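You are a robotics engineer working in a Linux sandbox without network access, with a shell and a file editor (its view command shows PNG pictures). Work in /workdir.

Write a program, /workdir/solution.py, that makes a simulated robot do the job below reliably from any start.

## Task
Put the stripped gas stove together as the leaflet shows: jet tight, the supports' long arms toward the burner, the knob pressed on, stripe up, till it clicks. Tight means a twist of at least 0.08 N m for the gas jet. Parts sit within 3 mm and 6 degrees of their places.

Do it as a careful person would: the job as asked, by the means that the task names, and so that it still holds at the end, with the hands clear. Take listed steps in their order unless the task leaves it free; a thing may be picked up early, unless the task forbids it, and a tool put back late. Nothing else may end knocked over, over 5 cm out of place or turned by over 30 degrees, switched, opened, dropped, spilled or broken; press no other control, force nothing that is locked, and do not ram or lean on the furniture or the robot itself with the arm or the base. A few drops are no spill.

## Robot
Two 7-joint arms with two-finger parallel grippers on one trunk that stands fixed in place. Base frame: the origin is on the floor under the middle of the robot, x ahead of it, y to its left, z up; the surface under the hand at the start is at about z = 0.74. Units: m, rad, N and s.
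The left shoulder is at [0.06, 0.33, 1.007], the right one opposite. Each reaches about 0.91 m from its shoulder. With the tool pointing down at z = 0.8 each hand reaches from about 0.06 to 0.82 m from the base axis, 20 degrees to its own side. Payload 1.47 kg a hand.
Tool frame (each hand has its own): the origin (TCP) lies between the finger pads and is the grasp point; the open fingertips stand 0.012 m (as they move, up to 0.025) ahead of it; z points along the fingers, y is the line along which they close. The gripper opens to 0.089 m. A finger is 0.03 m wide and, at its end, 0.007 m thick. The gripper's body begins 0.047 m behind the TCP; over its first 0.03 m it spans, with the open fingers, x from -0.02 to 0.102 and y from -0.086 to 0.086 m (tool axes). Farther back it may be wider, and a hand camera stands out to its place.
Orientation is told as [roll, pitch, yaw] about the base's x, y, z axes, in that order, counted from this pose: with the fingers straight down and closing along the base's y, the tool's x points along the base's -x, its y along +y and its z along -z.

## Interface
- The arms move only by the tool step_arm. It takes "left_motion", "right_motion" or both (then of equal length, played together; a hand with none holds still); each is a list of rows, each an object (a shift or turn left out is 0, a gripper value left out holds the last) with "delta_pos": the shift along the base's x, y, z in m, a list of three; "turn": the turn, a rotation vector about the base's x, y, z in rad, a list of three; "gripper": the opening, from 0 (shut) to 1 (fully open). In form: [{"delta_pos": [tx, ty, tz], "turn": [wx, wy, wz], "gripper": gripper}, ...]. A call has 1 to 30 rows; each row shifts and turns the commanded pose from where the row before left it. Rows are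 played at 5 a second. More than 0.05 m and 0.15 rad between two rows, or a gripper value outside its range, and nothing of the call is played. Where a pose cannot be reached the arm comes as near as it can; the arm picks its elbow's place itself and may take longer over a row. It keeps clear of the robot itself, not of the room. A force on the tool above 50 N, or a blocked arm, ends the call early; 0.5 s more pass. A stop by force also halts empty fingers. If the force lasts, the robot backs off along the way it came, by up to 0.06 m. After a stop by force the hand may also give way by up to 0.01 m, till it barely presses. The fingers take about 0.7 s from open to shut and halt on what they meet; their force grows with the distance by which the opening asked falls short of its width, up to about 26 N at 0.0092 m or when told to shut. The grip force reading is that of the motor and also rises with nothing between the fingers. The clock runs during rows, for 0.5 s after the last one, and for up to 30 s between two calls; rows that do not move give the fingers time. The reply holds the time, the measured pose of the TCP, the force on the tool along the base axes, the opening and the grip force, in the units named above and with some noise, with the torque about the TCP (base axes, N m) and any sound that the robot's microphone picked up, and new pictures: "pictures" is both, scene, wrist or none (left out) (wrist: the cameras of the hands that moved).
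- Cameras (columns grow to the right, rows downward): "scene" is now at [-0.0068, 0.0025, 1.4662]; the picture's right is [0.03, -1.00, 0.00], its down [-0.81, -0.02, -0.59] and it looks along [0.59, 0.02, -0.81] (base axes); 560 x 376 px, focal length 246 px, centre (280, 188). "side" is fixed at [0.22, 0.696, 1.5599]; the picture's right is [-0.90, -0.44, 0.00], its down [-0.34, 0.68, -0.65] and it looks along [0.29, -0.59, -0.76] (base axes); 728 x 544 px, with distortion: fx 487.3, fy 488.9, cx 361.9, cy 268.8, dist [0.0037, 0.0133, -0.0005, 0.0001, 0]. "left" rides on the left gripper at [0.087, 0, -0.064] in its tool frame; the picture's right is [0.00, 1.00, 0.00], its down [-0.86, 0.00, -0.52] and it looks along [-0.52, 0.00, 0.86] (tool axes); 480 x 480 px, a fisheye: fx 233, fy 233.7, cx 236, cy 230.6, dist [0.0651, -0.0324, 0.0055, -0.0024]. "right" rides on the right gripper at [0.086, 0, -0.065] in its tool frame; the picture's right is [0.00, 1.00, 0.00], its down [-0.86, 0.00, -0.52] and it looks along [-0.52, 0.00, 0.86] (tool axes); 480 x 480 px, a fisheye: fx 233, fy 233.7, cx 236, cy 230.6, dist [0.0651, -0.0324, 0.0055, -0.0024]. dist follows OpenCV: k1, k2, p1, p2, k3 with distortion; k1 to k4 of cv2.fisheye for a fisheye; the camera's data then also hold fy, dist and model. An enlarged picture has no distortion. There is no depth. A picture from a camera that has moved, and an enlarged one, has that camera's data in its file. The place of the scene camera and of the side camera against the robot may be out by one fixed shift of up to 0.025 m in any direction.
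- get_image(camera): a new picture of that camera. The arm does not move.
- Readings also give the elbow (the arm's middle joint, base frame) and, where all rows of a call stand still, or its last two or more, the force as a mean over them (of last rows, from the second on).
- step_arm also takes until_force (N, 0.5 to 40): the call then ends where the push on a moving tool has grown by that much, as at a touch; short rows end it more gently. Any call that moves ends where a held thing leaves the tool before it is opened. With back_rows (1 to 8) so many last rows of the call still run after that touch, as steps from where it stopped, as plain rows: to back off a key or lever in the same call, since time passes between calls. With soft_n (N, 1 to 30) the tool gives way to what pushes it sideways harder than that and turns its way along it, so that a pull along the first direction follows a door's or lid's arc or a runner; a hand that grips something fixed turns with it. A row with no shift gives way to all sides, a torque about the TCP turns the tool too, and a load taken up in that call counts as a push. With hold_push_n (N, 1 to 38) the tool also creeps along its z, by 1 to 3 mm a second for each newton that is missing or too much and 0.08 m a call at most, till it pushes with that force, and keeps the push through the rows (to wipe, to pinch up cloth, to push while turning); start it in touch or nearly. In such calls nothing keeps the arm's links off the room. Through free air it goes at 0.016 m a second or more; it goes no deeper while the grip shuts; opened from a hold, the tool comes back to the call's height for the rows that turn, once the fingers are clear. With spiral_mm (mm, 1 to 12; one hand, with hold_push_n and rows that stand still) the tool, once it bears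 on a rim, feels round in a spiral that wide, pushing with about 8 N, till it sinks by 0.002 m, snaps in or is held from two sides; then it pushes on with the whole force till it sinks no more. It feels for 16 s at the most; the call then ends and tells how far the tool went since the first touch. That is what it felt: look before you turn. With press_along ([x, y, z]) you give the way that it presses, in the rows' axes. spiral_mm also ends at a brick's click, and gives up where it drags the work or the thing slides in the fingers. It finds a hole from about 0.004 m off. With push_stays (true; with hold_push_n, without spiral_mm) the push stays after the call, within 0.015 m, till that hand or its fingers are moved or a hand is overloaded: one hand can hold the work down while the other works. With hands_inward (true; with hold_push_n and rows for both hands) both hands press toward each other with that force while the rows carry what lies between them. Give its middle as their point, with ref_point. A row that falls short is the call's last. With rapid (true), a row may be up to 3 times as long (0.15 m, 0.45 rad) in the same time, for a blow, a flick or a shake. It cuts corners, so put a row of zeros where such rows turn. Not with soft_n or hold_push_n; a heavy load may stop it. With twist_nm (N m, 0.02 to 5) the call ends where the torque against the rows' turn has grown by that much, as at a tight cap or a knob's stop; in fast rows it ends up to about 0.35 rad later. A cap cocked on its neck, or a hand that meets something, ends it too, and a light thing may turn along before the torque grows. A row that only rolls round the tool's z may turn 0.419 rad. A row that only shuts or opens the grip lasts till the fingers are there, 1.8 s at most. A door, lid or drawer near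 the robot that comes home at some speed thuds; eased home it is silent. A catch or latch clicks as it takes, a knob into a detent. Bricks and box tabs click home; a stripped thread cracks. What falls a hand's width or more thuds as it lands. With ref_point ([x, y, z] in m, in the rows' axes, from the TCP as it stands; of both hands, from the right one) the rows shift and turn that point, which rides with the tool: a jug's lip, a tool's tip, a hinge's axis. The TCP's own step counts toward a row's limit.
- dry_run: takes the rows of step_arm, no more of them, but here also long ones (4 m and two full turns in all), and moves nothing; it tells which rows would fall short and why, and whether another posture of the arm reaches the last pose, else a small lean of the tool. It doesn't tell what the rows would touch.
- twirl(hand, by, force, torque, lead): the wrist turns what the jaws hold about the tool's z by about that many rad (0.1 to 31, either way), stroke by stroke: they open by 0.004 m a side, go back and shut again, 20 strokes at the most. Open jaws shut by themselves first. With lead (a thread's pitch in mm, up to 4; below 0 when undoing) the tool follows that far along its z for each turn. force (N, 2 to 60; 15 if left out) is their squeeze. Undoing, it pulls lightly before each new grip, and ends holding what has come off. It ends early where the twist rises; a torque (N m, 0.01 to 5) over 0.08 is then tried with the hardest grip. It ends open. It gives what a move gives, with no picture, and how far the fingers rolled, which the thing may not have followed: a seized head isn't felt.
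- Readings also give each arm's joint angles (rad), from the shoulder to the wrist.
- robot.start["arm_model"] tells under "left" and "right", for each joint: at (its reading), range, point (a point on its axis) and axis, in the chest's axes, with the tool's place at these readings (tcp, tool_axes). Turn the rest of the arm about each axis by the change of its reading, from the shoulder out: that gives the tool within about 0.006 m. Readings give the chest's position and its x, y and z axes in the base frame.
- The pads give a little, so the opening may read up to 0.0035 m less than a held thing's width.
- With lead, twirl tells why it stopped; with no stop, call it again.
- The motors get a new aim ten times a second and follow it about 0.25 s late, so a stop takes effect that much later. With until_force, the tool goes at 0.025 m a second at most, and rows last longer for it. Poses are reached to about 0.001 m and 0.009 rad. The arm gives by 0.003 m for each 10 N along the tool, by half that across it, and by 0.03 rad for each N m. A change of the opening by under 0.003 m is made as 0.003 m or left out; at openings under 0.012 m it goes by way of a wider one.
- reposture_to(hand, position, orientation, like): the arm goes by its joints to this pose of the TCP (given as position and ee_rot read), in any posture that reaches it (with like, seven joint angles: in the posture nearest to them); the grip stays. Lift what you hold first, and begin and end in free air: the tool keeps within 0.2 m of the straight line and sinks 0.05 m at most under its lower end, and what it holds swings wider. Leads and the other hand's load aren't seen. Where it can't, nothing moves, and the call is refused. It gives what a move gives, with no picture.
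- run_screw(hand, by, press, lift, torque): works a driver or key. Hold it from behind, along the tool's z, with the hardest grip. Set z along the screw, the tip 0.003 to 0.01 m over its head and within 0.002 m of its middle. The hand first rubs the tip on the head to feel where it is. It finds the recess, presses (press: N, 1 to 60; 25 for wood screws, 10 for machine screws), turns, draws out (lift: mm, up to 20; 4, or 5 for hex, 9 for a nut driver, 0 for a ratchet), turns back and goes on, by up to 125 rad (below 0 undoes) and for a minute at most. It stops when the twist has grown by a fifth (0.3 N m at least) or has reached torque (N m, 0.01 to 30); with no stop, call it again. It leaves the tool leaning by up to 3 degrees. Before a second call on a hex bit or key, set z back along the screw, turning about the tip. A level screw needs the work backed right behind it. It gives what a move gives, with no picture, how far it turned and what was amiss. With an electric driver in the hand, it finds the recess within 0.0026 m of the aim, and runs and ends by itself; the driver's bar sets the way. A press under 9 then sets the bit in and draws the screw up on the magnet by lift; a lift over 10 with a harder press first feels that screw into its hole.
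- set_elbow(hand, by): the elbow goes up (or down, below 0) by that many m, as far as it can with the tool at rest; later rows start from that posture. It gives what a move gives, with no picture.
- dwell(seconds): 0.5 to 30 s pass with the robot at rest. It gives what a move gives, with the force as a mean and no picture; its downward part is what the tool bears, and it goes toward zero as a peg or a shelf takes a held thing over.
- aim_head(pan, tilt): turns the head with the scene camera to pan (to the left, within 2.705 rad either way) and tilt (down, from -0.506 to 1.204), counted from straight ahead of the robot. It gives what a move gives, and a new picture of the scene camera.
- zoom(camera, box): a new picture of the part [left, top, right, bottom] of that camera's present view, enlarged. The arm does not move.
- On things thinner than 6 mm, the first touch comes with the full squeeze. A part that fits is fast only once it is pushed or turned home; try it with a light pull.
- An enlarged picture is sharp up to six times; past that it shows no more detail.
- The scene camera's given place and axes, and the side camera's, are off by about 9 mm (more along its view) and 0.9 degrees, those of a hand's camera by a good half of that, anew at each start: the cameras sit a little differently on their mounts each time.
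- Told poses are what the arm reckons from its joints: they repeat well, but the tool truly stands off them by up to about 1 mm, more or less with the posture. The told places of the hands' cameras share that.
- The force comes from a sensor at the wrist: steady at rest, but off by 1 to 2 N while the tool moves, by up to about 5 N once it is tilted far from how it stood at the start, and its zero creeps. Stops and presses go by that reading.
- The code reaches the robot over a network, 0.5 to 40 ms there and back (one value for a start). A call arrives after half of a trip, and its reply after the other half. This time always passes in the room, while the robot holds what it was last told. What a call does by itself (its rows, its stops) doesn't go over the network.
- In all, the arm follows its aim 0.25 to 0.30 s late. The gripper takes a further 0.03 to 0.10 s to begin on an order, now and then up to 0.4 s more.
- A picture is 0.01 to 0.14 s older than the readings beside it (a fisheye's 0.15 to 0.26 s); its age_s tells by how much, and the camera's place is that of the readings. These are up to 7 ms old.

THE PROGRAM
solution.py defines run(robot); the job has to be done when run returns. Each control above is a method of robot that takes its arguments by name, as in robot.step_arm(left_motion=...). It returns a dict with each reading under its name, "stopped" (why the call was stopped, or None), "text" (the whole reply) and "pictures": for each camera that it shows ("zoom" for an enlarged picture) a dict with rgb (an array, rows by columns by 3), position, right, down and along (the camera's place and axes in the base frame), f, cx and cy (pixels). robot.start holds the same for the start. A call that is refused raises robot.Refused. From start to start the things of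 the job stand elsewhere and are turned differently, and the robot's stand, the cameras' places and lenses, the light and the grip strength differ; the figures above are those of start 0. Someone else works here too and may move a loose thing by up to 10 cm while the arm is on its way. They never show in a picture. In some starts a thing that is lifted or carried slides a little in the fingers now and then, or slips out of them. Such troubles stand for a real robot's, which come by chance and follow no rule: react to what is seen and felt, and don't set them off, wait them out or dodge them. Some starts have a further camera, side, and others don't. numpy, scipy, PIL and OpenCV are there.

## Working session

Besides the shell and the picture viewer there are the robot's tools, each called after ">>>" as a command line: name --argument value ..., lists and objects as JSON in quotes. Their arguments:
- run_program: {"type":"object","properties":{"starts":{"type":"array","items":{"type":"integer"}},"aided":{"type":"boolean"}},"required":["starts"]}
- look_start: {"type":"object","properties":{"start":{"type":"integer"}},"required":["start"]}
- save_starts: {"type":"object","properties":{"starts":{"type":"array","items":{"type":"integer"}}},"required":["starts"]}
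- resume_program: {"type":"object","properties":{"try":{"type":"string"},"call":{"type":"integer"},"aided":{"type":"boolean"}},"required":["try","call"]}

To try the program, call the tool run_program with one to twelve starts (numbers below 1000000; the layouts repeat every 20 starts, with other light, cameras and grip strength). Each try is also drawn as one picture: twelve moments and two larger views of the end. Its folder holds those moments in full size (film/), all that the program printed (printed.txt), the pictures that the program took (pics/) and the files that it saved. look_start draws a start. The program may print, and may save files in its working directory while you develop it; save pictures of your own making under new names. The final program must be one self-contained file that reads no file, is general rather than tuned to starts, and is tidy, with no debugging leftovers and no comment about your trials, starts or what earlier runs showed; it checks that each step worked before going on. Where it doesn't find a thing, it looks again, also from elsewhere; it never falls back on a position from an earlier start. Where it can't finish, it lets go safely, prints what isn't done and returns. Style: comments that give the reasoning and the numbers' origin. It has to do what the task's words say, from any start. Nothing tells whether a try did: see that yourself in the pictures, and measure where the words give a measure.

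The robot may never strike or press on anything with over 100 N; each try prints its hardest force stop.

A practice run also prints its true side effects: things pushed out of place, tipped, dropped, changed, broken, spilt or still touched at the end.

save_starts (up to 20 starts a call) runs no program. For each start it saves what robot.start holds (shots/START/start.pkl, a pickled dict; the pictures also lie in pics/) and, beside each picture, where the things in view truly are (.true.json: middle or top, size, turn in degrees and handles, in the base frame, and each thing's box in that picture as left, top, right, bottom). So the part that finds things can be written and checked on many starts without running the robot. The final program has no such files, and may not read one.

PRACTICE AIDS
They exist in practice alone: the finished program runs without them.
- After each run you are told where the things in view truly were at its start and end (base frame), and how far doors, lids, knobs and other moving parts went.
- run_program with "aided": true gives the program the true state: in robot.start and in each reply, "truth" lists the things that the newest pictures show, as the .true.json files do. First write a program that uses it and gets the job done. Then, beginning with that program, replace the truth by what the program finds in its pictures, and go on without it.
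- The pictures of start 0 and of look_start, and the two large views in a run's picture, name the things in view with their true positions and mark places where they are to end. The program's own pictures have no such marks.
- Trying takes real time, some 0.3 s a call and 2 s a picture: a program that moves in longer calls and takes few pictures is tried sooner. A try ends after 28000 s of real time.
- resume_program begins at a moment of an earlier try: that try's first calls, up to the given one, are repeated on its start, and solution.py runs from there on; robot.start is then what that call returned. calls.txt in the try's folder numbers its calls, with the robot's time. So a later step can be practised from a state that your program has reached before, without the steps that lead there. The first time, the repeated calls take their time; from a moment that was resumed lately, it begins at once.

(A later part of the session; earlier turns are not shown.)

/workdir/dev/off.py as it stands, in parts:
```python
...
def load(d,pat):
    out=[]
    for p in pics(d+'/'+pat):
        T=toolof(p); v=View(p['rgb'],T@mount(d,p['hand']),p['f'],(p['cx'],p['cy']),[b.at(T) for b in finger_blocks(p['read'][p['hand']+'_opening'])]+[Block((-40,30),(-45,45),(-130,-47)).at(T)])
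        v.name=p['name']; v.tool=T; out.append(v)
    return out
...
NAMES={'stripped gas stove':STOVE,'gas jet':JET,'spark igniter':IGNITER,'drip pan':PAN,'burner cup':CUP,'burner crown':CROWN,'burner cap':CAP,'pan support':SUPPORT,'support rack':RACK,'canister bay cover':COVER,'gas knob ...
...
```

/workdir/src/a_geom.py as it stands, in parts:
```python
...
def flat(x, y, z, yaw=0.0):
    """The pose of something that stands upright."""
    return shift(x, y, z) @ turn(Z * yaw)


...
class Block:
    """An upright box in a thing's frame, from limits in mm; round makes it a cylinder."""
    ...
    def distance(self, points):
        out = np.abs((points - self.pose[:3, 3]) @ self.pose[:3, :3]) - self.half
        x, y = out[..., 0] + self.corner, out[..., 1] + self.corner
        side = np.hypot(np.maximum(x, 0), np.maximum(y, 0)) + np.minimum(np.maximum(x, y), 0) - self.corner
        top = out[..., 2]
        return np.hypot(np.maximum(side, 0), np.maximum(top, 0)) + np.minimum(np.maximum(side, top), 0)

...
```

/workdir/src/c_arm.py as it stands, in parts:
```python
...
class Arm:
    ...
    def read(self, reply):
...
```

```bash
cd /workdir; cat src/b_vision.py
```

```text
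# ---------------------------------------------------------------------------
# Seeing: a shape is a set of edges, matched to the edges of a picture.
# Edges are rows of (point, tangent); they are written down in mm.
# ---------------------------------------------------------------------------

def ring(radius, z, x=0.0, y=0.0):
    a = np.linspace(0, math.tau, int(np.clip(3 * radius, 12, 48)), endpoint=False)
    points = np.c_[x + radius * np.cos(a), y + radius * np.sin(a), z + 0 * a]
    return np.c_[points * MM, -np.sin(a), np.cos(a), 0 * a]


def line(*corners):
    """Edges from corner to corner, sampled clear of the rounded corners."""
    rows = []
    for a, b in zip(np.array(corners[:-1], float), np.array(corners[1:], float)):
        length = np.linalg.norm(b - a)
        trim = min(0.3, 0.06 + 1.2 / length)
        for s in np.linspace(trim, 1 - trim, int(np.clip(1.4 * math.sqrt(length), 3, 18))):
            rows.append([*(a + (b - a) * s) * MM, *(b - a) / length])
    return np.array(rows)


def rectangle(xs, ys, z):
    return line(*[(xs[i], ys[j], z) for i, j in ((0, 0), (1, 0), (1, 1), (0, 1), (0, 0))])


def placed(pose, edges):
    return np.c_[apply(pose, edges[:, :3]), edges[:, 3:] @ pose[:3, :3].T]


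class Shape:
    """Edges; solids that hide some of them; cylinders whose flanks show; and spots of known colour."""

    def __init__(self, edges, solids=(), flanks=(), spots=None):
        self.edges, self.solids, self.flanks = np.vstack(edges), list(solids), list(flanks)
        self.spots = {colour: np.array(points) * MM for colour, points in (spots or {}).items()}
        self.middle = (self.edges[:, :3].min(0) + self.edges[:, :3].max(0)) / 2
        self.radius = np.linalg.norm(self.edges[:, :3] - self.middle, axis=1).max()

    def outline(self, pose, eye):
        """The edges, in the shape's frame, that it doesn't itself hide from the eye."""
        eye = apply(inverse(pose), eye)
        edges = np.vstack([self.edges] + [block.flanks(eye) for block in self.flanks])
        for block in self.solids + self.flanks:
            edges = edges[~block.hides(eye, edges[:, :3], -0.3 * MM)]
        return edges


class View:
    """A pinhole picture with its camera's pose; cover lists blocks that stand in its way."""

    def __init__(self, rgb, camera, focal, centre, cover=()):
        self.rgb, self.camera, self.focal, self.cover = rgb, camera, focal, list(cover)
        self.centre = np.array(centre) - 0.5  # given from the picture's corner, not its first pixel
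        self.eye = camera[:3, 3]
        self.size = np.array(rgb.shape[1::-1])

    def project(self, points):
        local = (points - self.eye) @ self.camera[:3, :3]
        return self.centre + self.focal * local[..., :2] / np.maximum(local[..., 2:], MM)

    def rays(self, pixels):
        local = np.concatenate([(pixels - self.centre) / self.focal, np.ones_like(pixels[..., :1])], -1)
        return local @ self.camera[:3, :3].T

    def shows(self, points):
        pixels = self.project(points)
        seen = ((pixels > 3) & (pixels < self.size - 4)).all(-1)
        for block in self.cover:
            seen &= ~block.hides(self.eye, points, 0.6 * MM)
        return seen

    def normals(self, edges):
        """Where the edges lie in the picture, and the directions across them."""
        pixels = self.project(edges[:, :3])
        along = unit(self.project(edges[:, :3] + 0.1 * MM * edges[:, 3:]) - pixels)
        return pixels, np.c_[-along[:, 1], along[:, 0]]

    @cached_property
    def gradient(self):
        smooth = cv2.GaussianBlur(self.rgb.astype(np.float32), (0, 0), 0.9)
        return cv2.Scharr(smooth, -1, 1, 0) / 32, cv2.Scharr(smooth, -1, 0, 1) / 32

    @cached_property
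    def faint(self):
        """The weakest slope that counts as an edge: well over this picture's grain."""
        return max(1.0, 2.2 * float(np.median(np.linalg.norm(self.gradient[0][::4, ::4], axis=2))))

    @cached_property
    def edge_distance(self):
        """For each of 12 directions, every pixel's distance to the nearest edge that faces that way."""
        gx, gy = self.gradient
        strongest = (gx * gx + gy * gy).argmax(2)[..., None]
        gx, gy = (np.take_along_axis(g, strongest, 2)[..., 0] for g in (gx, gy))
        found = cv2.Canny((16 * gx).astype(np.int16), (16 * gy).astype(np.int16),
                          16 * self.faint, 32 * self.faint, L2gradient=True) > 0
        facing = np.arctan2(gy, gx) * 12 / math.pi
        return np.array([cv2.distanceTransform(1 - (found & (np.abs((facing - k + 6) % 12 - 6) < 1.3)).astype(np.uint8),
                                               cv2.DIST_L2, 3) for k in range(12)])

    def nearest_edges(self, edges, reach):
        """Look across each model edge, reach pixels either way, for the picture's edge."""
        pixels, across = self.normals(edges)
        steps = np.arange(-reach - 0.5, reach + 0.6, 0.5)
        at = (pixels[:, None] + across[:, None] * steps[:, None]).astype(np.float32)
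        gx, gy = (cv2.remap(g, at[..., 0], at[..., 1], cv2.INTER_LINEAR) for g in self.gradient)
        nx, ny = across[:, 0, None, None], across[:, 1, None, None]
        slope, aslant = np.linalg.norm(gx * nx + gy * ny, axis=2), np.linalg.norm(gy * nx - gx * ny, axis=2)
        middle = slope[:, 1:-1]
        peak = (middle >= slope[:, :-2]) & (middle > slope[:, 2:]) & (middle > 1.5 * self.faint) & (middle > 2 * aslant[:, 1:-1])
        merit = peak * np.sqrt(middle) * np.exp(-1.5 * (steps[1:-1] / reach) ** 2)
        row, best = np.arange(len(edges)), merit.argmax(1)
        a, b, c = (slope[row, best + k] for k in range(3))
        offset = steps[best + 1] + 0.25 * (a - c) / np.minimum(a - 2 * b + c, -1e-6)
        return pixels + across * offset[:, None], across, merit[row, best] > 0

    def pixel(self, point):
        """The size of a pixel at that point."""
        return max(float((point - self.eye) @ self.camera[:3, 2]), 0.02) / self.focal


def edge_scores(shape, pose, offsets, views, slack):
    """How well the outline, shifted by each offset, lies on edges: 0 to 1."""
    total, count = np.zeros(len(offsets)), np.zeros(len(offsets))
    for view in views:
        edges = placed(pose, shape.outline(pose, view.eye - offsets.mean(0)))
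        for block in view.cover:
            edges = edges[~block.hides(view.eye - offsets.mean(0), edges[:, :3], MM)]
        edges = edges[::1 + len(edges) // 120]
        across = view.normals(edges + np.r_[offsets.mean(0), 0, 0, 0])[1]
        facing = np.rint(np.arctan2(across[:, 1], across[:, 0]) * 12 / math.pi).astype(int) % 12
        pixels = np.rint(view.project(edges[:, :3] + offsets[:, None])).astype(int)
        inside = ((pixels >= 0) & (pixels < view.size)).all(2)
        pixels *= inside[..., None]
        reach = 1.5 + slack / view.pixel(pose[:3, 3] + offsets.mean(0))
        near = np.maximum(0, 1 - (view.edge_distance[facing, pixels[..., 1], pixels[..., 0]] / reach) ** 2)
        total += (near * inside).sum(1)
        count += inside.sum(1)
    return total / np.maximum(count, max(1, 0.8 * count.max()))


def grid(reach, step, axes=(X, Y)):
    ticks = np.arange(-math.ceil(reach / step), math.ceil(reach / step) + 1) * step
    return np.stack(np.meshgrid(*[ticks] * len(axes)), -1).reshape(-1, len(axes)) @ np.array(axes)


def search(shape, poses, views, reach, step, axes=(X, Y)):
    """The best match among these poses, each shifted over a grid; then again on finer grids."""
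    while True:
        offsets = grid(reach, step, axes)
        scores = np.array([edge_scores(shape, pose, offsets, views, step) for pose in poses])
        which, where = np.unravel_index(scores.argmax(), scores.shape)
        best = moved(poses[which], offsets[where])
        if step < 0.7 * MM:
            return best
        poses = [moved(pose, offsets[where]) for pose in poses]
        reach, step = 1.5 * step, step / 2


def refine(shape, pose, views, spread, axes=np.eye(3), reach=1.2 * MM):
    """Fit the pose to the edges near it. spread is how far it may be out in its three
    shifts and three turns about the given axes. Returns the pose and the share of
    the visible outline that was found."""
    centre = apply(pose, shape.middle)
    pivot = frame(axes, centre)

    def posed(change):
        return pivot @ shift(*change[:3]) @ turn(change[3:]) @ inverse(pivot) @ pose

    change, spread, share = np.zeros(6), np.array(spread, float), 0.0
    for scale in (1, 0.7, 0.45, 0.3, 0.2):
        matches, visible = [], 0
        for view in views:
            edges = shape.outline(posed(change), view.eye)
            edges = edges[view.shows(apply(posed(change), edges[:, :3]))]
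            if len(edges):
                pixels = max(2.0, scale * reach / view.pixel(centre))
                at, across, found = view.nearest_edges(placed(posed(change), edges), pixels)
                matches.append((view, edges[found, :3], at[found], across[found]))
                visible += len(edges)
        if sum(len(match[1]) for match in matches) < 12:
            return pose, 0.0

        def misses(change):
            return np.concatenate([((view.project(apply(posed(change), points)) - at) * across).sum(1)
                                   for view, points, at, across in matches])

        for _ in range(3):
            miss = misses(change)
            slopes = np.array([(misses(change + 1e-5 * e) - miss) / 1e-5 for e in np.eye(6)])
            # Robust weights; neighbouring samples err together, so each counts as 1.5 px unsure.
            weights = 1 / (1 + (miss / max(0.7, pixels / 4)) ** 2) / 1.5 ** 2
            change = change - np.linalg.solve(slopes * weights @ slopes.T + np.diag(spread ** -2),
                                              slopes * weights @ miss + change * spread ** -2)
        share = (np.abs(misses(change)) < 1.5).sum() / visible
    return posed(change), share


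# The hand camera's drawn place in the tool's frame; it really sits up to 10 mm off.
MOUNT = frame(np.array([Y, unit(np.array([-0.856, 0, -0.517])), unit(np.array([-0.517, 0, 0.856]))]).T,
              (0.0863, 0, -0.0654))

# The open fingers' outline from that camera: the plate's outer side and end, the pad's
# end and far side, and the rib.
FINGERS = Shape([line(*[(x, side * (44.4 + y), z) for x, y, z in ends]) for side in (-1, 1) for ends in (
    ((15, 7.74, 9.5), (15, 7.74, 2)), ((15, 7.74, 2), (15, 7.74, -5)), ((15, 2, 10.9), (15, 7, 10.9)),
    ((11, 0.3, 11.4), (0, 0.3, 11.4)), ((0, 0.3, 11.4), (-11, 0.3, 11.4)),
    ((-15.2, 0.3, 7), (-15.2, 0.3, -10)), ((-15.2, 0.3, -10), (-15.2, 0.3, -26)),
    ((8, 14, -7), (8, 14, -24)))])
FINGER_BOXES = ([85, 265, 185, 365], [295, 265, 395, 365])


def find_mount(pictures):
    """The camera's true place in the tool's frame, from enlarged pictures of the fingers."""
    views = [View(p["rgb"], MOUNT, p["f"], (p["cx"], p["cy"])) for p in pictures]
    pose = search(FINGERS, [np.eye(4)], views, 14 * MM, 2 * MM, (X, Y, Z))
    pose, share = refine(FINGERS, pose, views, [5 * MM] * 3 + [0.01] * 3)
    return inverse(pose) @ MOUNT, share


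def fisheye_pixels(lens, local):
    """Where points, given in the camera's frame, fall in the hand camera's own picture."""
    radius = np.maximum(np.hypot(local[..., 0], local[..., 1]), 1e-9)
    angle = np.arctan2(radius, local[..., 2])
    bent = angle * np.polyval([*lens["dist"][::-1], 1], angle ** 2) / radius
    return np.stack([lens["cx"] + lens["f"] * local[..., 0] * bent, lens["cy"] + lens["fy"] * local[..., 1] * bent], -1)


def straightened(picture, camera, axes, focal, size, cover):
    """A fisheye picture redrawn as a pinhole camera with other axes would show it."""
    view = View(np.zeros((size, size, 3), np.uint8), frame(axes, camera[:3, 3]), focal, (size / 2, size / 2), cover)
    rays = view.rays(np.stack(np.meshgrid(np.arange(size), np.arange(size)), -1).astype(float))
    at = (fisheye_pixels(picture, rays @ camera[:3, :3]) - 0.5).astype(np.float32)
    view.rgb = cv2.remap(picture["rgb"], at[..., 0], at[..., 1], cv2.INTER_CUBIC)
    view.valid = (np.linalg.norm(at - 240, axis=2) < 262) & (np.abs(at - 240).max(2) < 238)
    for block in cover:
        hidden = block.hides(view.eye, view.eye + rays[2::5, 2::5], 2 * MM)
        view.valid &= cv2.resize(hidden.astype(np.uint8), (size, size), interpolation=cv2.INTER_NEAREST) == 0
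    return view
```

```bash
cd /workdir; cat src/b2_parts.py src/c_arm.py
```

```text
# ---------------------------------------------------------------------------
# The things. Sizes are in mm, measured in close pictures from several sides. Each
# frame has z up from the thing's foot; the stove's lies under the stud, with x toward
# the canister bay and the front panel toward -y.
# ---------------------------------------------------------------------------

TABLE = 0.74
TRAY = 8 * MM  # the thickness of the wooden board, rack and rest that small parts stand on
FACE_FRONT = turn(X * math.pi / 2)  # lays a shape's z axis along -y


def circle(radius, z, count):
    return [(radius * math.cos(a), radius * math.sin(a), z) for a in (np.arange(count) + 0.5) * math.tau / count]


def mirrored(*points):
    return sorted({(i * x, j * y, z) for x, y, z in points for i in (-1, 1) for j in (-1, 1)})


class Kind:
    """A sort of thing: its looks, its bulk, the heights at which it may stand, and how
    many ways round it looks alike (0: it is round)."""

    def __init__(self, shape, blocks, heights=(0.0,), ways=1):
        self.shape, self.blocks, self.heights, self.ways = shape, blocks, heights, ways

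    @cached_property
    def balls(self):
        return np.vstack([block.balls(max(6 * MM, block.half.max() / 5)) for block in self.blocks])


STEM = shift(146.8 * MM, 0, 41.3 * MM) @ FACE_FRONT
STOVE_WALLS = [Block((-147, -103), (-131, 131), (0, 78)), Block((103, 121), (-131, 131), (0, 78)),
               Block((-147, 121), (103, 131), (0, 78)), Block((-147, 121), (-131, -103), (0, 78)),
               Block((185.4, 188.4), (-131, 131), (0, 78)),
               Block((121, 188), (123, 131), (0, 78)), Block((121, 188), (-131, -123), (0, 78))]
BURNER_SEAT = [line(*[(14 * math.sin(a), 14 * math.cos(a), 30.1) for a in np.arange(7) * math.pi / 3]),
               ring(6.5, 40.0, x=41), ring(10.25, 41.1, x=41)]
BAY_RIM = [rectangle((121, 185.4), (-123, 123), 77.8), line((188.3, -130, 77.8), (188.3, 130, 77.8))]
STOVE = Kind(
    Shape([rectangle((-103, 103), (-103, 103), 77.8)] + BAY_RIM + BURNER_SEAT, STOVE_WALLS,
          spots={"brass": circle(6, 30, 4), "grey": circle(32, 18, 6) + circle(58, 18, 8),
                 "gold": [(x, y, 78) for x in (-120, -60, 0, 60, 112) for y in (-116, 116)]
                 + [(x, y, 78) for x in (-120, 112) for y in (-60, 0, 60)]}),
    STOVE_WALLS + [Block((-147, 188), (-131, 131), (0, 24)), cylinder(10.3, (0, 41.5), x=41),
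                   Block((96, 117), (-146, -130), (54, 66))])  # the last is the lock lever

JET = Kind(
    Shape([ring(4, 18), ring(8, 13.9), ring(7.8, 0)], [cylinder(5.5, (0, 16))], [cylinder(8, (0, 13.9))],
          spots={"brass": circle(3, 17, 5), "bench": circle(17, 9, 8)}),
    [cylinder(8, (0, 18))], (TRAY, 0), ways=0)

IGNITER = Kind(
    Shape([ring(3.5, 58), ring(6, 55)], [], [cylinder(6, (20, 55)), cylinder(1, (58, 65))],
          spots={"white": [(0, 0, z) for z in (26, 33, 40, 47, 54)], "brown": circle(11, 8, 6)}),
    [cylinder(6, (0, 65))], (TRAY,), ways=0)

SLOTS = [turn(Z * (k + 0.5) * math.pi / 2) @ shift(90.8 * MM, 0, 2 * MM) for k in range(4)]
SLOT_EDGES = np.vstack([rectangle((-16.7, 16.7), (-6.6, 6.6), 13.3),
                        line((-13, -3.7, 13.3), (13, -3.7, 13.3)), line((-13, 3.7, 13.3), (13, 3.7, 13.3))])
PAN_WALLS = [Block((-110, 110), (98.5, 110), (22, 27)).at(turn(Z * k * math.pi / 2)) for k in range(4)]
PAN = Kind(
    Shape([rectangle((-110, 110), (-110, 110), 27), ring(25.6, 15.6), ring(8.4, 1, x=41)]
          + [placed(slot, SLOT_EDGES) for slot in SLOTS], PAN_WALLS + [cylinder(25.6, (0, 15.6))],
          spots={"black": circle(60, 2, 8) + mirrored((103, 0, 27), (0, 103, 27), (103, 103, 27), (103, 50, 27), (50, 103, 27)),
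                 "bench": [(41 + x, y, 0) for x, y, _ in circle(3, 0, 4)] + mirrored((122, 60, 27), (60, 122, 27))}),
    PAN_WALLS + [Block((-95, 95), (-95, 95), (0, 2)), cylinder(25.6, (0, 15.6))]
    + [Block((-17, 17), (-7, 7), (0, 13.5)).at(slot) for slot in SLOTS])

CUP = Kind(
    Shape([ring(27.5, 50.9), ring(25, 50.9), ring(8.6, 44.4), ring(28, 39.7), ring(14, 0)],
          [cylinder(27.8, (39.7, 44.4))], [cylinder(14, (0, 39.7)), cylinder(28, (39.7, 44.4))],
          spots={"grey": circle(15, 47, 6) + circle(23, 50, 8), "black": [(0, 0, 44)], "bench": circle(38, 46, 10)}),
    [cylinder(28, (39, 51)), cylinder(14, (0, 39))], ways=0)

CROWN = Kind(
    Shape([ring(28.9, 16), ring(19.5, 16), ring(29, 10.8), ring(29, 6.2)], [cylinder(29, (6, 16))],
          spots={"brass": circle(24, 15, 14), "bench": circle(7, 8, 4) + circle(38, 10, 8)}),
    [cylinder(29, (6, 16)), cylinder(23, (0, 6))], (TRAY, 0), ways=0)

CAP = Kind(
    Shape([ring(29.5, 13.8), ring(29.5, 5.8)], [cylinder(29.5, (5.8, 13.8))],
          spots={"black": circle(10, 16, 4) + circle(24, 14, 10), "bench": circle(38, 10, 14)}),
    [cylinder(29.5, (6, 17)), cylinder(17.5, (0, 6))], ways=0)

# A support's frame is under the middle of its tang, with the long arm toward -x.
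SUPPORT_PROFILE = ((-12.8, 15), (-12.8, 34.1), (-45.9, 43.2), (-45.9, 48.6), (25.3, 48.6), (28.2, 54.6),
                   (31.8, 54.6), (31.8, 41), (12.8, 34.1), (12.8, 15))
SUPPORT = Kind(
    Shape([line(*[(x, y, z) for x, z in SUPPORT_PROFILE]) for y in (-1.9, 1.9)]
          + [line((x, -1.9, z), (x, 1.9, z)) for x, z in SUPPORT_PROFILE[2:8]],
          [Block((-45.9, 31.8), (-1.9, 1.9), (43.2, 48.6)), Block((-12.8, 12.8), (-1.9, 1.9), (0, 45)),
           Block((-29, 24), (-1.9, 1.9), (38.6, 45)), Block((28.2, 31.8), (-1.9, 1.9), (41, 54.6))]),
    [Block((-46, 32), (-2, 2), (38, 49)), Block((-13, 13), (-2, 2), (0, 40)), Block((26, 32), (-2, 2), (48, 55))],
    (TRAY,))
RACK_SLOTS = [shift(0, y * MM, TRAY) for y in (-60, -20, 20, 60)]
RACK = Kind(
    Shape([rectangle((-35, 35), (-78, 78), 7)],
          spots={"brown": circle(5, 12, 3) + mirrored((27, 0, 8), (27, 40, 8), (27, 72, 8), (0, 40, 8), (0, 73, 8)),
                 "wood": mirrored((46, 0, 4), (46, 40, 4), (46, 75, 4), (0, 90, 4), (25, 90, 4))}),
    [Block((-35, 35), (-78, 78), (0, 8)), Block((-22, 22), (-70, 70), (0, 22))], ways=2)

COVER = Kind(
    Shape([rectangle((-34.9, 34.9), (-130.1, 130.1), 9.9), rectangle((-6.85, 6.85), (-27.8, 27.8), 23.4),
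           rectangle((-6.7, 6.7), (-27.4, 27.4), 9.9)], [Block((-6.5, 6.5), (-27.3, 27.3), (9, 23.4))],
          spots={"black": [(0, y, 22) for y in (0, -10, 10, -22, 22)],
                 "gold": mirrored((22, 0, 10), (22, 25, 10), (0, 45, 10), (22, 70, 10), (22, 115, 10))}),
    [Block((-35, 35), (-130, 130), (0, 10)), Block((-7, 7), (-28, 28), (10, 25))], ways=2)

# The knob's frame is on its axis, in its back face; the bar with the stripe is toward -y.
KNOB = Kind(
    Shape([placed(FACE_FRONT, np.vstack(
        [ring(19.9, 0), ring(19.9, 16), ring(18, 18), rectangle((-1.4, 1.4), (2.8, 16.4), 29.3),
         line((-1.4, 18.9, 19.9), (1.4, 18.9, 19.9), (1.4, 18.9, 26.6), (-1.4, 18.9, 26.6), (-1.4, 18.9, 19.9))]
        + [line((x, 16.4, 19), (x, 16.4, 27)) for x in (-4.6, 4.6)]))],
          [Block((-4.5, 4.5), (-28.5, -17), (-17, 17))], [cylinder(19.9, (0, 16)).at(FACE_FRONT)],
          spots={"black": [(x, -8, z) for x, z in ((0, 15), (-10, 10), (10, 10), (0, 5))] + [(0, -24, 5)],
                 "brown": [(x, y, -20) for x in (-26, 26) for y in (-28, -9, 10)],
                 "wood": [(x, y - 9, -24) for x, y, _ in mirrored((42, 0, 0), (42, 25, 0), (20, 38, 0))]}),
    [Block((-20, 20), (-18, 0), (-20, 20)), Block((-5, 5), (-29.3, -18), (-18, 18))], (TRAY + 20 * MM,))

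# A leaflet is a 420 x 323 mm card that leans back at 55 degrees; its frame is on its lower edge.
LEAN = turn(X * math.radians(55))
LEAFLET = Kind(
    Shape([placed(LEAN, rectangle((-210, 210), (0, 323), 0))],
          spots={"white": apply(LEAN, [(x, 7, 0) for x in (0, -50, 50, -100, 100, -150, 150, -195, 195)]
                                + [(x, y, 0) for x in (-205, 205) for y in (50, 110, 170, 230, 300)]),
                 "bench": [(x, -12, 0) for x in (-200, -120, -40, 40, 120, 200)]
                 + [(x, y, 0) for x in (-228, 228) for y in (0, 15)]}),
    [Block((-210, 210), (0, 323), (-10, 0)).at(LEAN), Block((-210, 210), (100, 193), (0, 140))])


# ---------------------------------------------------------------------------
# One arm: its readings, its moves and its camera.
# ---------------------------------------------------------------------------

class Arm:
    def __init__(self, robot, side):
        self.robot, self.side = robot, side
        self.chain = Chain(robot.start, side)
        self.lens = robot.start["pictures"][side]
        self.mount = MOUNT
        self.aim = None
        self.read(robot.start)

    def read(self, reply):
        def get(name):
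            return np.array(reply[f"{self.side}_{name}"], float)

        self.pose = frame(Rotation.from_euler("xyz", get("ee_rot")).as_matrix(), get("position")) @ DOWN
        self.joints, self.opening = get("joint angles"), float(get("opening"))
        self.force, self.moment = get("wrist_force"), get("moment")
        self.reply = reply
        # Rows count from the commanded pose, which the joints' steps miss by about
        # 0.5 mm. After a stop the command lies wherever the tool has come to rest.
        if self.aim is None or reply["stopped"] or np.any(np.array(gap(self.aim, self.pose)) > (2 * MM, 0.02)):
            self.aim = self.pose
        return reply

    def play(self, poses, opening=None, **options):
        """Go through these poses, one a row; returns why it was stopped, or None."""
        for first in range(0, len(poses), 30):
            rows = []
            for pose in poses[first:first + 30]:
                rows.append({"delta_pos": (pose[:3, 3] - self.aim[:3, 3]).tolist(),
                             "turn": turn_between(self.aim, pose).tolist()})
                self.aim = pose
            if opening is not None:
                rows[0]["gripper"] = float(np.clip(opening / OPEN, 0, 1))
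            if self.read(self.robot.step_arm(**{f"{self.side}_motion": rows}, **options))["stopped"]:
                return self.reply["stopped"]
        return None

    def move(self, goal, opening=None, spin=0, stride=30 * MM, **options):
        """A straight move that eases in and out; its longest row is 1.5 strides."""
        distance, angle = gap(self.aim, goal)
        if spin:
            angle += math.tau - 2 * abs(turn_between(self.aim, goal)[2])
        s = np.linspace(0, 1, 1 + max(1, math.ceil(max(distance / stride, angle / 0.09))))[1:]
        return self.play(between(self.aim, goal, s * s * (3 - 2 * s), spin), opening, **options)

    def rest(self, seconds=0.5):
        self.read(self.robot.dwell(seconds=seconds))

    def grip(self, opening):
        self.read(self.robot.step_arm(**{f"{self.side}_motion": [{"gripper": float(np.clip(opening / OPEN, 0, 1))}]}))

    def reposture(self, goal, like):
        angles = Rotation.from_matrix((goal @ DOWN)[:3, :3]).as_euler("xyz")
        self.aim = goal
        self.read(self.robot.reposture_to(hand=self.side, position=goal[:3, 3].tolist(),
                                          orientation=angles.tolist(), like=[float(a) for a in like]))

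    def room(self, poses, balls, blocks):
        """Postures for the poses, and the room that hand and forearm have there (-1: out of reach)."""
        poses = np.asarray(poses)
        q, reached = self.chain.solve(poses)
        room = np.full(len(poses), -1.0)
        if reached.any():
            joints = self.chain.forward(q[reached])[2]
            s = np.linspace(0, 1, 8)[:, None]
            forearm = joints[:, None, 3] * s + joints[:, None, 5] * (1 - s)
            forearm = np.concatenate([forearm, np.full((len(forearm), 8, 1), 0.065)], 2)
            room[reached] = clearance(np.concatenate([carried(poses[reached], balls), forearm], 1), blocks)
        return q, room
```

```bash
cd /workdir; cat dev/off.py dev/x2.py; cat dev/mont.py
```

```text
"offline: load saved pictures with the program's own classes"
import json,glob,pickle,os,time
for _f in ('a_geom','b_vision','b2_parts'): exec(open('/workdir/src/%s.py'%_f).read())
np.set_printoptions(suppress=True,linewidth=200,precision=2)
def pic(path):
    d=json.load(open(path+'.json')); d['rgb']=cv2.imread(path+'.png')[...,::-1].copy(); d['name']=os.path.basename(path); return d
def pics(pat): return [pic(f[:-4]) for f in sorted(glob.glob(pat+'.png'))]
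def toolof(d):
    h=d['hand']; r=d['read']; return frame(Rotation.from_euler('xyz',r[h+'_ee_rot']).as_matrix(),r[h+'_position'])@DOWN
_m={}
def mount(d,h):
    f=d+'/mount_%s.npy'%h
    if not os.path.exists(f):
        P=pics(d+'/fin_%s_*'%h); np.save(f,find_mount(P[:12])[0])
    return np.load(f)
def load(d,pat):
    out=[]
    for p in pics(d+'/'+pat):
        T=toolof(p); v=View(p['rgb'],T@mount(d,p['hand']),p['f'],(p['cx'],p['cy']),[b.at(T) for b in finger_blocks(p['read'][p['hand']+'_opening'])]+[Block((-40,30),(-45,45),(-130,-47)).at(T)])
        v.name=p['name']; v.tool=T; out.append(v)
    return out
def truthof(d):
    T={}
    for t in pickle.load(open(d+'/start.pkl','rb'))['truth']: T.setdefault(t['name'],[]).append(t)
    return T
def overlay(v,items,sc=1):
    im=cv2.resize(v.rgb[...,::-1].copy(),None,fx=sc,fy=sc,interpolation=cv2.INTER_CUBIC)
    for shape,pose in items:
        e=placed(pose,shape.outline(pose,v.eye)); e=e[v.shows(e[:,:3])]
        for q in v.project(e[:,:3]): cv2.circle(im,tuple(int(round(((a+0.5)*sc-0.5)*16)) for a in q),16,(0,255,0),-1,cv2.LINE_AA,4)
    cv2.putText(im,getattr(v,'name',''),(4,14),0,0.5,(0,0,255),1); return im
def sheet(ims,out='/workdir/view/m.png',cols=4,sc=0.8):
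    ims=[cv2.resize(i,(int(480*sc),int(480*sc)),interpolation=cv2.INTER_AREA) for i in ims]
    while len(ims)%cols: ims.append(ims[0]*0)
    cv2.imwrite(out,np.vstack([np.hstack(ims[r:r+cols]) for r in range(0,len(ims),cols)]))
def fitdims(make,par,free,sets,reaches=(1.5,1,0.6,0.35,0.25),spread=(5e-3,5e-3,1e-5,1e-5,1e-5,0.1)):
    "sets: list of [pose, views]; make(par)->Shape; joint fit of dims (mm) and poses"
    from scipy.optimize import least_squares
    par=dict(par); sp=np.array(spread); dof=np.where(sp>1e-4)[0]
    for reach in reaches:
        sh=make(par); obs=[]
        for k,(pose,views) in enumerate(sets):
            for v in views:
                eye=apply(inverse(pose),v.eye); e=np.vstack([sh.edges]+[b.flanks(eye) for b in sh.flanks]); ok=v.shows(apply(pose,e[:,:3]))
                for b in sh.solids+sh.flanks: ok&=~b.hides(eye,e[:,:3],-0.3*MM)
                if ok.sum()<3: continue
                at,ac,f=v.nearest_edges(placed(pose,e[ok]),max(2,reach*MM/v.pixel(pose[:3,3])))
                obs.append((k,v,eye,np.where(ok)[0][f],at[f],ac[f],ok.sum()))
        def allp(s,eye): return np.vstack([s.edges]+[b.flanks(eye) for b in s.flanks])[:,:3]
        base=[allp(sh,o[2]) for o in obs]; D=[]
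        for n in free:
            for eps in (1e-4,-1e-4):
                s2=make({**par,n:par[n]+eps}); d=[allp(s2,o[2]) for o in obs]
                if all(a.shape==b.shape for a,b in zip(d,base)): break
            D.append([((a-b)/eps)[o[3]] for a,b,o in zip(d,base,obs)])
        base=[b[o[3]] for b,o in zip(base,obs)]; D=[np.stack([d[i] for d in D],-1) for i in range(len(obs))]
        nf=len(free)
        def ps(x):
            o=[]
            for k,(pose,_) in enumerate(sets):
                c=np.zeros(6); c[dof]=x[nf+k*len(dof):nf+(k+1)*len(dof)]*MM
                o.append(frame(origin=pose[:3,3]+c[:3])@turn(c[3:])@frame(pose[:3,:3]))
            return o
        def res(x):
            P=ps(x)
            return np.concatenate([((v.project(apply(P[k],b+d@x[:nf]))-at)*ac).sum(1) for (k,v,_,_,at,ac,_),b,d in zip(obs,base,D)]+[x*0.3])
        r=least_squares(res,np.zeros(nf+len(sets)*len(dof)),loss='cauchy',f_scale=max(0.7,reach*2),max_nfev=10)
        for n,x in zip(free,r.x): par[n]+=x
        for s,p in zip(sets,ps(r.x)): s[0]=p
    e=res(r.x); print('share %.2f med %.2f'%((np.abs(e)<1.5).sum()/sum(o[6] for o in obs),np.median(np.abs(e))),', '.join('%s=%.2f'%(k,par[k]) for k in free))
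    return par
def rectify(v,plane,half,c=(0,0),tick=10,gain=1.0):
    "picture of the plane's x (right), y (up), 480 px for 2*half mm"
    t=(np.arange(480)+0.5)/240*half-half; xx,yy=np.meshgrid(t+c[0],-t+c[1])
    u=v.project(apply(plane,np.stack([xx,yy,0*xx],-1)*MM)).astype(np.float32)
    im=cv2.remap(v.rgb[...,::-1].copy(),u[...,0],u[...,1],cv2.INTER_CUBIC)
    im=(255*(im/255.)**(1/gain)).astype(np.uint8)
    for k in range(-400,401,tick):
        x=int((k-c[0]+half)/half*240); y=int((half-k+c[1])/half*240)
        for j in range(-400,401,tick):
            yj=int((half-j+c[1])/half*240)
            if 0<=x<480 and 0<=yj<480: cv2.circle(im,(x,yj),1,(255,255,0),-1)
        if 0<=x<480: cv2.putText(im,str(k),(x-8,475),0,0.35,(255,0,0),1)
        if 0<=y<480: cv2.putText(im,str(k),(1,y+4),0,0.35,(255,0,0),1)
    cv2.putText(im,v.name,(30,14),0,0.5,(0,0,255),1); return im
UP=turn(X*math.pi/2)
def tpose(T,n,i=0,z=None):
    t=T[n][i]; return flat(*t['centre'][:2],t['foot_top_z'][0] if z is None else z,math.radians(t['yaw']))
def facing(vs,p,d):
    return sorted(vs,key=lambda v:-unit(v.eye-p[:3,3])@(p[:3,:3]@unit(np.array(d,float))))
def handcover(T,op): return [b.at(T) for b in finger_blocks(op)+[Block((-40,32),(-48,48),(-130,-47))]]
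def startview(s,h,axes=None,f=300,size=760):
    st=pickle.load(open(f'/workdir/shots/{s}/start.pkl','rb')); p=st['pictures'][h]
    T=frame(Rotation.from_euler('xyz',st[h+'_ee_rot']).as_matrix(),st[h+'_position'])@DOWN
    cam=frame(np.array([p['right'],p['down'],p['along']]).T,p['position'])
    v=straightened(p,cam,np.array([[0,-1,0],[-1,0,0],[0,0,-1.]]) if axes is None else axes,f,size,handcover(T,OPEN)); v.name='%d %s'%(s,h); return v
NAMES={'stripped gas stove':STOVE,'gas jet':JET,'spark igniter':IGNITER,'drip pan':PAN,'burner cup':CUP,'burner crown':CROWN,'burner cap':CAP,'pan support':SUPPORT,'support rack':RACK,'canister bay cover':COVER,'gas knob':KNOB,'leaflet':LEAFLET}
def truepose(t):
    p=flat(*t['centre'][:2],t['foot_top_z'][0],math.radians(t['yaw'])); n=t['name']
    if n=='stripped gas stove': p=p@shift(-0.021,0.0058)
    if n=='pan support': p=p@shift(0.007)
    if n=='gas knob': p=p@shift(0,0.0135); p[2,3]=t['centre'][2]
    if n=='leaflet': p=p@shift(0,-0.0965)
    return p
def alltruth(s):
    T={}
    for f in sorted(glob.glob(f'/workdir/shots/{s%20}/pics/*.true.json')):
        d=json.load(open(f)); d=d if isinstance(d,list) else d['things']
        for t in d:
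            if t['name'] in NAMES: T[t['name'],tuple(t['centre'])]=t
    return [(t['name'],truepose(t)) for t in T.values()]
import pickle,time
np.set_printoptions(suppress=True,linewidth=200,precision=3)
MOUNT=frame(Rotation.from_matrix(np.array([[0,1,0],[-0.8560,0,-0.5170],[-0.5170,0,0.8560]]).T).as_matrix(),(0.0863,0,-0.0654))
def truth(reply):
    T={}
    for t in reply['truth']: T.setdefault(t['name'],[]).append(t)
    return T
def fishproj(L,q):
    r=np.hypot(q[0],q[1]); th=np.arctan2(r,q[2]); k=L['dist']
    m=th*(1+k[0]*th**2+k[1]*th**4+k[2]*th**6+k[3]*th**8)/max(r,1e-12)
    return np.array([L['cx']+L['f']*q[0]*m,L['cy']+L['fy']*q[1]*m])
def keep(a,pic,name):
    import json
    cv2.imwrite(name+'.png',pic['rgb'][...,::-1])
    d={k:(v.tolist() if hasattr(v,'tolist') else v) for k,v in pic.items() if k!='rgb'}
    d['hand']=a.side; d['read']={k:v for k,v in a.reply.items() if k.startswith(a.side)}
    json.dump(d,open(name+'.json','w'))
def shot(a,P,radius,name):
    q=apply(inverse(a.pose@MOUNT),P); u=fishproj(a.lens,q); half=int(np.clip(233*radius/np.linalg.norm(q),40,200))
    x,y=(int(np.clip(v-half,0,480-2*half)) for v in u)
    keep(a,a.robot.zoom(camera=a.side,box=[x,y,x+2*half,y+2*half])['pictures']['zoom'],name)
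def fingers(a,tag):
    for nm,b in (('a',[85,265,185,365]),('b',[295,265,395,365])):
        keep(a,a.robot.zoom(camera=a.side,box=b)['pictures']['zoom'],'fin_%s_%s_%s'%(a.side,tag,nm))
def full(a,name): keep(a,a.robot.get_image(camera=a.side)['pictures'][a.side],name)
def xgo(a,goal,blocks,balls=None,say=False):
    "checked straight move, else over a high point"
    balls=hand_balls(a.opening) if balls is None else balls
    qg,rg=a.room([goal],balls,blocks)
    if rg[0]<0.01: return False
    for spin in (0,1,-1):
        P=between(a.aim,goal,np.linspace(0,1,40),spin); q,r=a.room(P,balls,blocks)
        q7=np.r_[a.joints[6],q[:,6]]
        if r[1:].min()>0.008 and np.abs(np.diff(q7)).max()<1:
            a.move(goal,spin=spin)
            if a.reply['stopped'] or gap(a.pose,goal)[0]>0.003 or say: print('xgo',a.reply['stopped'],gap(a.pose,goal),a.joints,qg[0])
            return True
    return False
def home(a,p=None,yaw=None):
    s=1 if a.side=='left' else -1
    g=flat(*(p or (0.38,s*0.42,1.08)),s*math.pi if yaw is None else yaw)@DOWN
    q,ok=a.chain.solve([g]); t=a.reply['time']; j=a.joints
    a.reposture(g,q[0]); print('home',a.side,j,'->',a.joints,q[0],'%.1fs'%(a.reply['time']-t),gap(a.pose,g),a.reply['stopped'])
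def lookpose(P,dist,yaw,pitch,du=0,dv=0):
    R=(turn(Z*yaw)@turn(Y*pitch)@DOWN); ray=MOUNT[:3,:3]@unit(np.array([du,dv,1.]))
    return frame(R[:3,:3],np.array(P)-R[:3,:3]@(MOUNT[:3,3]+ray*dist))
def world(T):
    s=T['stripped gas stove'][0]; S=flat(*s['centre'][:2],0,math.radians(s['yaw']))
    B=[Block((-170,170),(-150,140),(740,820),pose=S),Block((100,1200),(-1500,1000),(600,815)),Block((150,400),(-240,240),(740,1010),pose=flat(*s['centre'][:2],0)),Block((700,1200),(-1200,-380),(740,1010))]
    return S,B
import sys,cv2,numpy as np,os
# usage: mont.py out cols scale rot files...
out,cols,sc,rot=sys.argv[1],int(sys.argv[2]),float(sys.argv[3]),int(sys.argv[4])
fs=sys.argv[5:]
ims=[]
for f in fs:
    i=cv2.imread(f)
    if rot: i=np.ascontiguousarray(i[::-1,::-1])
    if sc!=1: i=cv2.resize(i,None,fx=sc,fy=sc,interpolation=cv2.INTER_AREA if sc<1 else cv2.INTER_CUBIC)
    cv2.putText(i,os.path.basename(f)[:-4],(4,14),0,0.5,(0,0,255),1)
    ims.append(i)
h=max(i.shape[0] for i in ims); w=max(i.shape[1] for i in ims)
ims=[cv2.copyMakeBorder(i,0,h-i.shape[0],0,w-i.shape[1],0) for i in ims]
while len(ims)%cols: ims.append(ims[0]*0)
cv2.imwrite(out,np.vstack([np.hstack(ims[r:r+cols]) for r in range(0,len(ims),cols)]))
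```

View /workdir/start0/pics/000_scene.png

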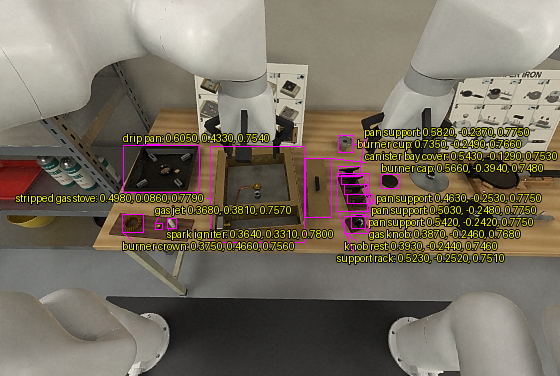

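```bash
cd /workdir; ls runs | tail -30; ls runs/008_start8 | head -80; ls shots/3 shots/3/pics; ls view | head -50; cat dev/e6.py; python3 - <<'E'
import pickle
s=pickle.load(open('shots/3/start.pkl','rb'))
print(s.keys()); print({k:(v if k!='rgb' else v.shape) for k,v in s['pictures']['scene'].items()})
print(s['text'][:3000])
E
```

```text
002_start1
003_start17
004_start3
005_start3
006_start3
007_start14
007_start15
007_start19
007_start8
008_start19
008_start2
008_start7
008_start8
bay0_00.json
bay0_00.png
bay0_01.json
bay0_01.png
bay0_02.json
bay0_02.png
bay0_03.json
bay0_03.png
bay0_04.json
bay0_04.png
bay0_05.json
bay0_05.png
bay0_06.json
bay0_06.png
bay0_07.json
bay0_07.png
bay0_08.json
bay0_08.png
bay0_09.json
bay0_09.png
calls.txt
cap0_00.json
cap0_00.png
cap0_01.json
cap0_01.png
cap0_02.json
cap0_02.png
cap0_03.json
cap0_03.png
cap0_04.json
cap0_04.png
cap0_05.json
cap0_05.png
cap0_06.json
cap0_06.png
cap0_07.json
cap0_07.png
cap0_08.json
cap0_08.png
cap0_09.json
cap0_09.png
cov0_00.json
cov0_00.png
cov0_01.json
cov0_01.png
cov0_02.json
cov0_02.png
cov0_03.json
cov0_03.png
cov0_04.json
cov0_04.png
cov0_05.json
cov0_05.png
cov0_06.json
cov0_06.png
cov0_07.json
cov0_07.png
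cov0_08.json
cov0_08.png
cov0_09.json
cov0_09.png
cov1_00.json
cov1_00.png
cov1_01.json
cov1_01.png
cov1_02.json
cov1_02.png
cov1_03.json
cov1_03.png
cov1_04.json
cov1_04.png
cov1_05.json
cov1_05.png
cov1_06.json
cov1_06.png
cov1_07.json
cov1_07.png
cov1_08.json
cov1_08.png
cov1_09.json
shots/3:
pics
start.pkl

shots/3/pics:
000_left.json
000_left.png
000_left.true.json
000_right.json
000_right.png
000_right.true.json
000_scene.json
000_scene.png
000_scene.true.json
000_side.json
000_side.png
000_side.true.json
m.png
m2.png
sc0.png
sc10.png
def run(robot):
    pickle.dump(dict(robot.start),open('start.pkl','wb'))
    T=truth(robot.start); S,B=world(T); rng=np.random.default_rng(1)
    L,R=Arm(robot,'left'),Arm(robot,'right')
    c=lambda n,i=0: np.array(T[n][i]['centre'])
    R.move(flat(0.38,-0.42,1.1)@DOWN); L.move(flat(0.38,0.42,1.1)@DOWN)
    home(R); home(L)
    def views(a,P,n,name,radii,dist=(0.15,0.3),pitch=(-0.3,0.6),yaws=(-3.14,3.14),off=0.4):
        k=0
        for yaw in np.sort(rng.uniform(*yaws,n)):
            for tries in range(25):
                g=lookpose(P,rng.uniform(*dist),yaw,rng.uniform(*pitch),rng.uniform(-off,off),rng.uniform(-1.3*off,0.15))
                if xgo(a,g,B):
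                    a.rest()
                    for i,r in enumerate(radii): shot(a,P,r,'%s%d_%02d'%(name,i,k))
                    if k%8==3: fingers(a,name+'%02d'%k)
                    k+=1; break
                yaw+=rng.normal()*0.05*(tries>8)
        print(name,k,a.joints)
    stud=apply(S,[-0.021,0.0058,0.775])
    views(L,apply(S,[0,0.0058,0.775]),36,'st',(0.04,0.16))
    def up(a):
        g=a.aim.copy(); g[2,3]=1.05; 
        sh=a.chain.shoulder; d=g[:2,3]-sh[:2]; g[:2,3]=sh[:2]+d*min(1,0.45/np.linalg.norm(d)); a.move(g)
    up(L); home(L)
    views(L,c('drip pan'),14,'pan',(0.05,0.16),dist=(0.17,0.28),off=0.25); up(L); home(L)
    views(L,c('gas jet'),8,'jet',(0.02,),dist=(0.16,0.22),pitch=(-0.5,0.5),off=0.2)
    views(L,c('spark igniter'),8,'ign',(0.04,),dist=(0.16,0.22),pitch=(-0.5,0.5),off=0.2)
    views(L,c('burner crown'),8,'crown',(0.035,),dist=(0.16,0.22),pitch=(-0.5,0.5),off=0.2)
    up(L); home(L)
    views(R,c('burner cup'),12,'cup',(0.04,),dist=(0.16,0.24),pitch=(-0.6,0.6),off=0.2); up(R); home(R)
    views(R,c('burner cap'),10,'cap',(0.04,),dist=(0.16,0.24),pitch=(-0.7,0.5),off=0.2); up(R); home(R)
    views(R,c('gas knob'),12,'knob',(0.035,),dist=(0.16,0.24),pitch=(-0.7,0.6),off=0.2); up(R); home(R)
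    views(R,c('canister bay cover'),10,'cov',(0.04,0.15),dist=(0.16,0.28),pitch=(-0.5,0.6),off=0.2); up(R); home(R)
    views(R,c('pan support',1),14,'sup',(0.05,0.12),dist=(0.16,0.24),pitch=(-0.6,0.6),off=0.2); up(R); home(R)
    views(R,apply(S,[0.13,0,0.8]),10,'bay',(0.16,),dist=(0.2,0.3),pitch=(-0.3,0.6),off=0.2); up(R); home(R)
    y=yaw_of(S)+math.pi/2
    views(R,apply(S,[0.11,-0.14,0.78]),12,'stem',(0.06,),dist=(0.16,0.22),pitch=(-0.7,0.1),yaws=(y-0.9,y+0.6),off=0.2); up(R); home(R)
dict_keys(['stopped', 'text', 'time', 'left_position', 'left_ee_rot', 'left_wrist_force', 'left_moment', 'left_opening', 'left_gripper_force', 'left_joint angles', 'left_elbow', 'right_position', 'right_ee_rot', 'right_wrist_force', 'right_moment', 'right_opening', 'right_gripper_force', 'right_joint angles', 'right_elbow', 'chest position', 'chest axes', 'head pan, tilt', 'pictures', 'arm_model'])
{'position': array([-0.0078,  0.0166,  1.4667]), 'right': array([ 0.1734, -0.9849,  0.    ]), 'down': array([-0.7943, -0.1398, -0.5912]), 'along': array([ 0.5823,  0.1025, -0.8065]), 'f': 265.8, 'cx': 280.0, 'cy': 188.0, 'age_s': 0.079, 'rgb': (376, 560, 3)}
time: 0.0
left_position: [0.3762, 0.1086, 1.0789]
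left_ee_rot: [0.0, 0.0, 0.002]
left_wrist_force: [0.0, 0.0, 0.0]
left_moment: [0.0, 0.0, 0.0]
left_opening: 0.0888
left_gripper_force: 0.1
left_joint angles: [0.901, -0.323, -0.241, 2.037, -0.077, 1.421, -2.457]
left_elbow: [0.0421, 0.3727, 1.3011]
right_position: [0.3817, -0.2617, 1.0745]
right_ee_rot: [-0.003, -0.002, 0.0]
right_wrist_force: [0.0, 0.0, 0.0]
right_moment: [0.0, 0.0, 0.0]
right_opening: 0.0888
right_gripper_force: 0.1
right_joint angles: [1.286, -0.77, -0.716, 2.178, -0.478, 1.593, -2.424]
right_elbow: [0.0441, -0.5079, 1.2449]
chest position: [0.0001, -0.0002, 1.0067]
chest axes: [[1.0, 0.0004, 0.0], [-0.0004, 1.0, 0.0], [0.0, 0.0, 1.0]]
head pan, tilt: [0.175, 0.939]
```

```bash
cd /workdir; export OMP_NUM_THREADS=1; cat > dev/t7.py <<'E'
exec(open('/workdir/dev/off.py').read())
seen={}
for s in range(20):
    T={}
    for f in sorted(glob.glob(f'/workdir/shots/{s}/pics/*.true.json')):
        d=json.load(open(f)); d=d if isinstance(d,list) else d['things']
        for t in d: T[t['name'],tuple(t['centre'])]=t
    T=list(T.values())
    for t in T: seen.setdefault(t['name'],t)
    out=[]
    for t in T:
        if t['name'] in NAMES and t['name']!='leaflet':
            for o in T:
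                if o['name'] not in NAMES and o['name'] not in('knob rest',) and 'size' in o:
                    sz=np.array(o['size'])*500
                    b=Block((-sz[0],sz[0]),(-sz[1],sz[1]),(-1000,1000),pose=flat(*o['centre'],math.radians(o['yaw'])))
                    g=b.distance(np.array(t['centre']))
                    if 0<g<0.12: out.append('%s/%s %d'%(t['name'],o['name'],g*1000))
    print(s,out)
for k,t in seen.items(): print(k,{a:b for a,b in t.items() if a not in('name','box')})
E
python3 dev/t7.py; python3 dev/mont.py view/m.png 3 0.9 0 shots/{5,7,9,12,13,18}/pics/000_scene.png
```

```text
0 []
1 []
2 ['burner cup/heat cover 92']
3 []
4 []
5 []
6 []
7 []
8 ['burner cup/heat cover 99']
9 []
10 []
11 ['burner cup/heat cover 92']
12 []
13 []
14 ['burner cap/heat cover 83']
15 ['burner cup/heat cover 92']
16 []
17 []
18 []
19 []
stripped gas stove {'centre': [0.498, 0.086, 0.779], 'size': [0.335, 0.277, 0.078], 'yaw': -174.0, 'tilt': 0, 'foot_top_z': [0.74, 0.818]}
spark igniter {'centre': [0.364, 0.331, 0.78], 'size': [0.012, 0.012, 0.065], 'yaw': -95.0, 'tilt': 0, 'foot_top_z': [0.748, 0.813]}
drip pan {'centre': [0.605, 0.433, 0.754], 'size': [0.22, 0.22, 0.028], 'yaw': -88.0, 'tilt': 0, 'foot_top_z': [0.74, 0.767]}
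burner cup {'centre': [0.735, -0.249, 0.766], 'size': [0.054, 0.054, 0.051], 'yaw': 24.0, 'tilt': 0, 'foot_top_z': [0.74, 0.791]}
burner crown {'centre': [0.375, 0.466, 0.756], 'size': [0.056, 0.056, 0.016], 'yaw': -95.0, 'tilt': 0, 'foot_top_z': [0.748, 0.764]}
burner cap {'centre': [0.566, -0.394, 0.748], 'size': [0.058, 0.058, 0.017], 'yaw': -78.0, 'tilt': 0, 'foot_top_z': [0.74, 0.757]}
canister bay cover {'centre': [0.543, -0.129, 0.753], 'size': [0.07, 0.261, 0.026], 'yaw': -90.0, 'tilt': 0, 'foot_top_z': [0.74, 0.766]}
pan support {'centre': [0.463, -0.253, 0.775], 'size': [0.078, 0.004, 0.055], 'yaw': -82.0, 'tilt': 0, 'foot_top_z': [0.748, 0.803]}
gas jet {'centre': [0.368, 0.381, 0.757], 'size': [0.015, 0.015, 0.018], 'yaw': -95.0, 'tilt': 0, 'foot_top_z': [0.748, 0.766]}
gas knob {'centre': [0.387, -0.246, 0.768], 'size': [0.039, 0.039, 0.029], 'yaw': -70.0, 'tilt': 90, 'foot_top_z': [0.749, 0.788]}
knob rest {'centre': [0.393, -0.244, 0.746], 'size': [0.06, 0.05, 0.013], 'yaw': -70.0, 'tilt': 0, 'foot_top_z': [0.74, 0.753]}
support rack {'centre': [0.523, -0.252, 0.751], 'size': [0.07, 0.156, 0.022], 'yaw': -82.0, 'tilt': 0, 'foot_top_z': [0.74, 0.762]}
heat cover {'centre': [0.542, -0.45, 0.751], 'size': [0.135, 0.135, 0.022], 'yaw': -90.0, 'tilt': 0, 'foot_top_z': [0.74, 0.762]}
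burner parts board {'centre': [0.526, 0.438, 0.753], 'size': [0.25, 0.076, 0.026], 'yaw': -94.0, 'tilt': 0, 'foot_top_z': [0.74, 0.766]}
leaflet {'centre': [0.85, 0.074, 0.873], 'size': [0.42, 0.193, 0.265], 'yaw': -99.0, 'tilt': 0, 'foot_top_z': [0.74, 1.005]}
```

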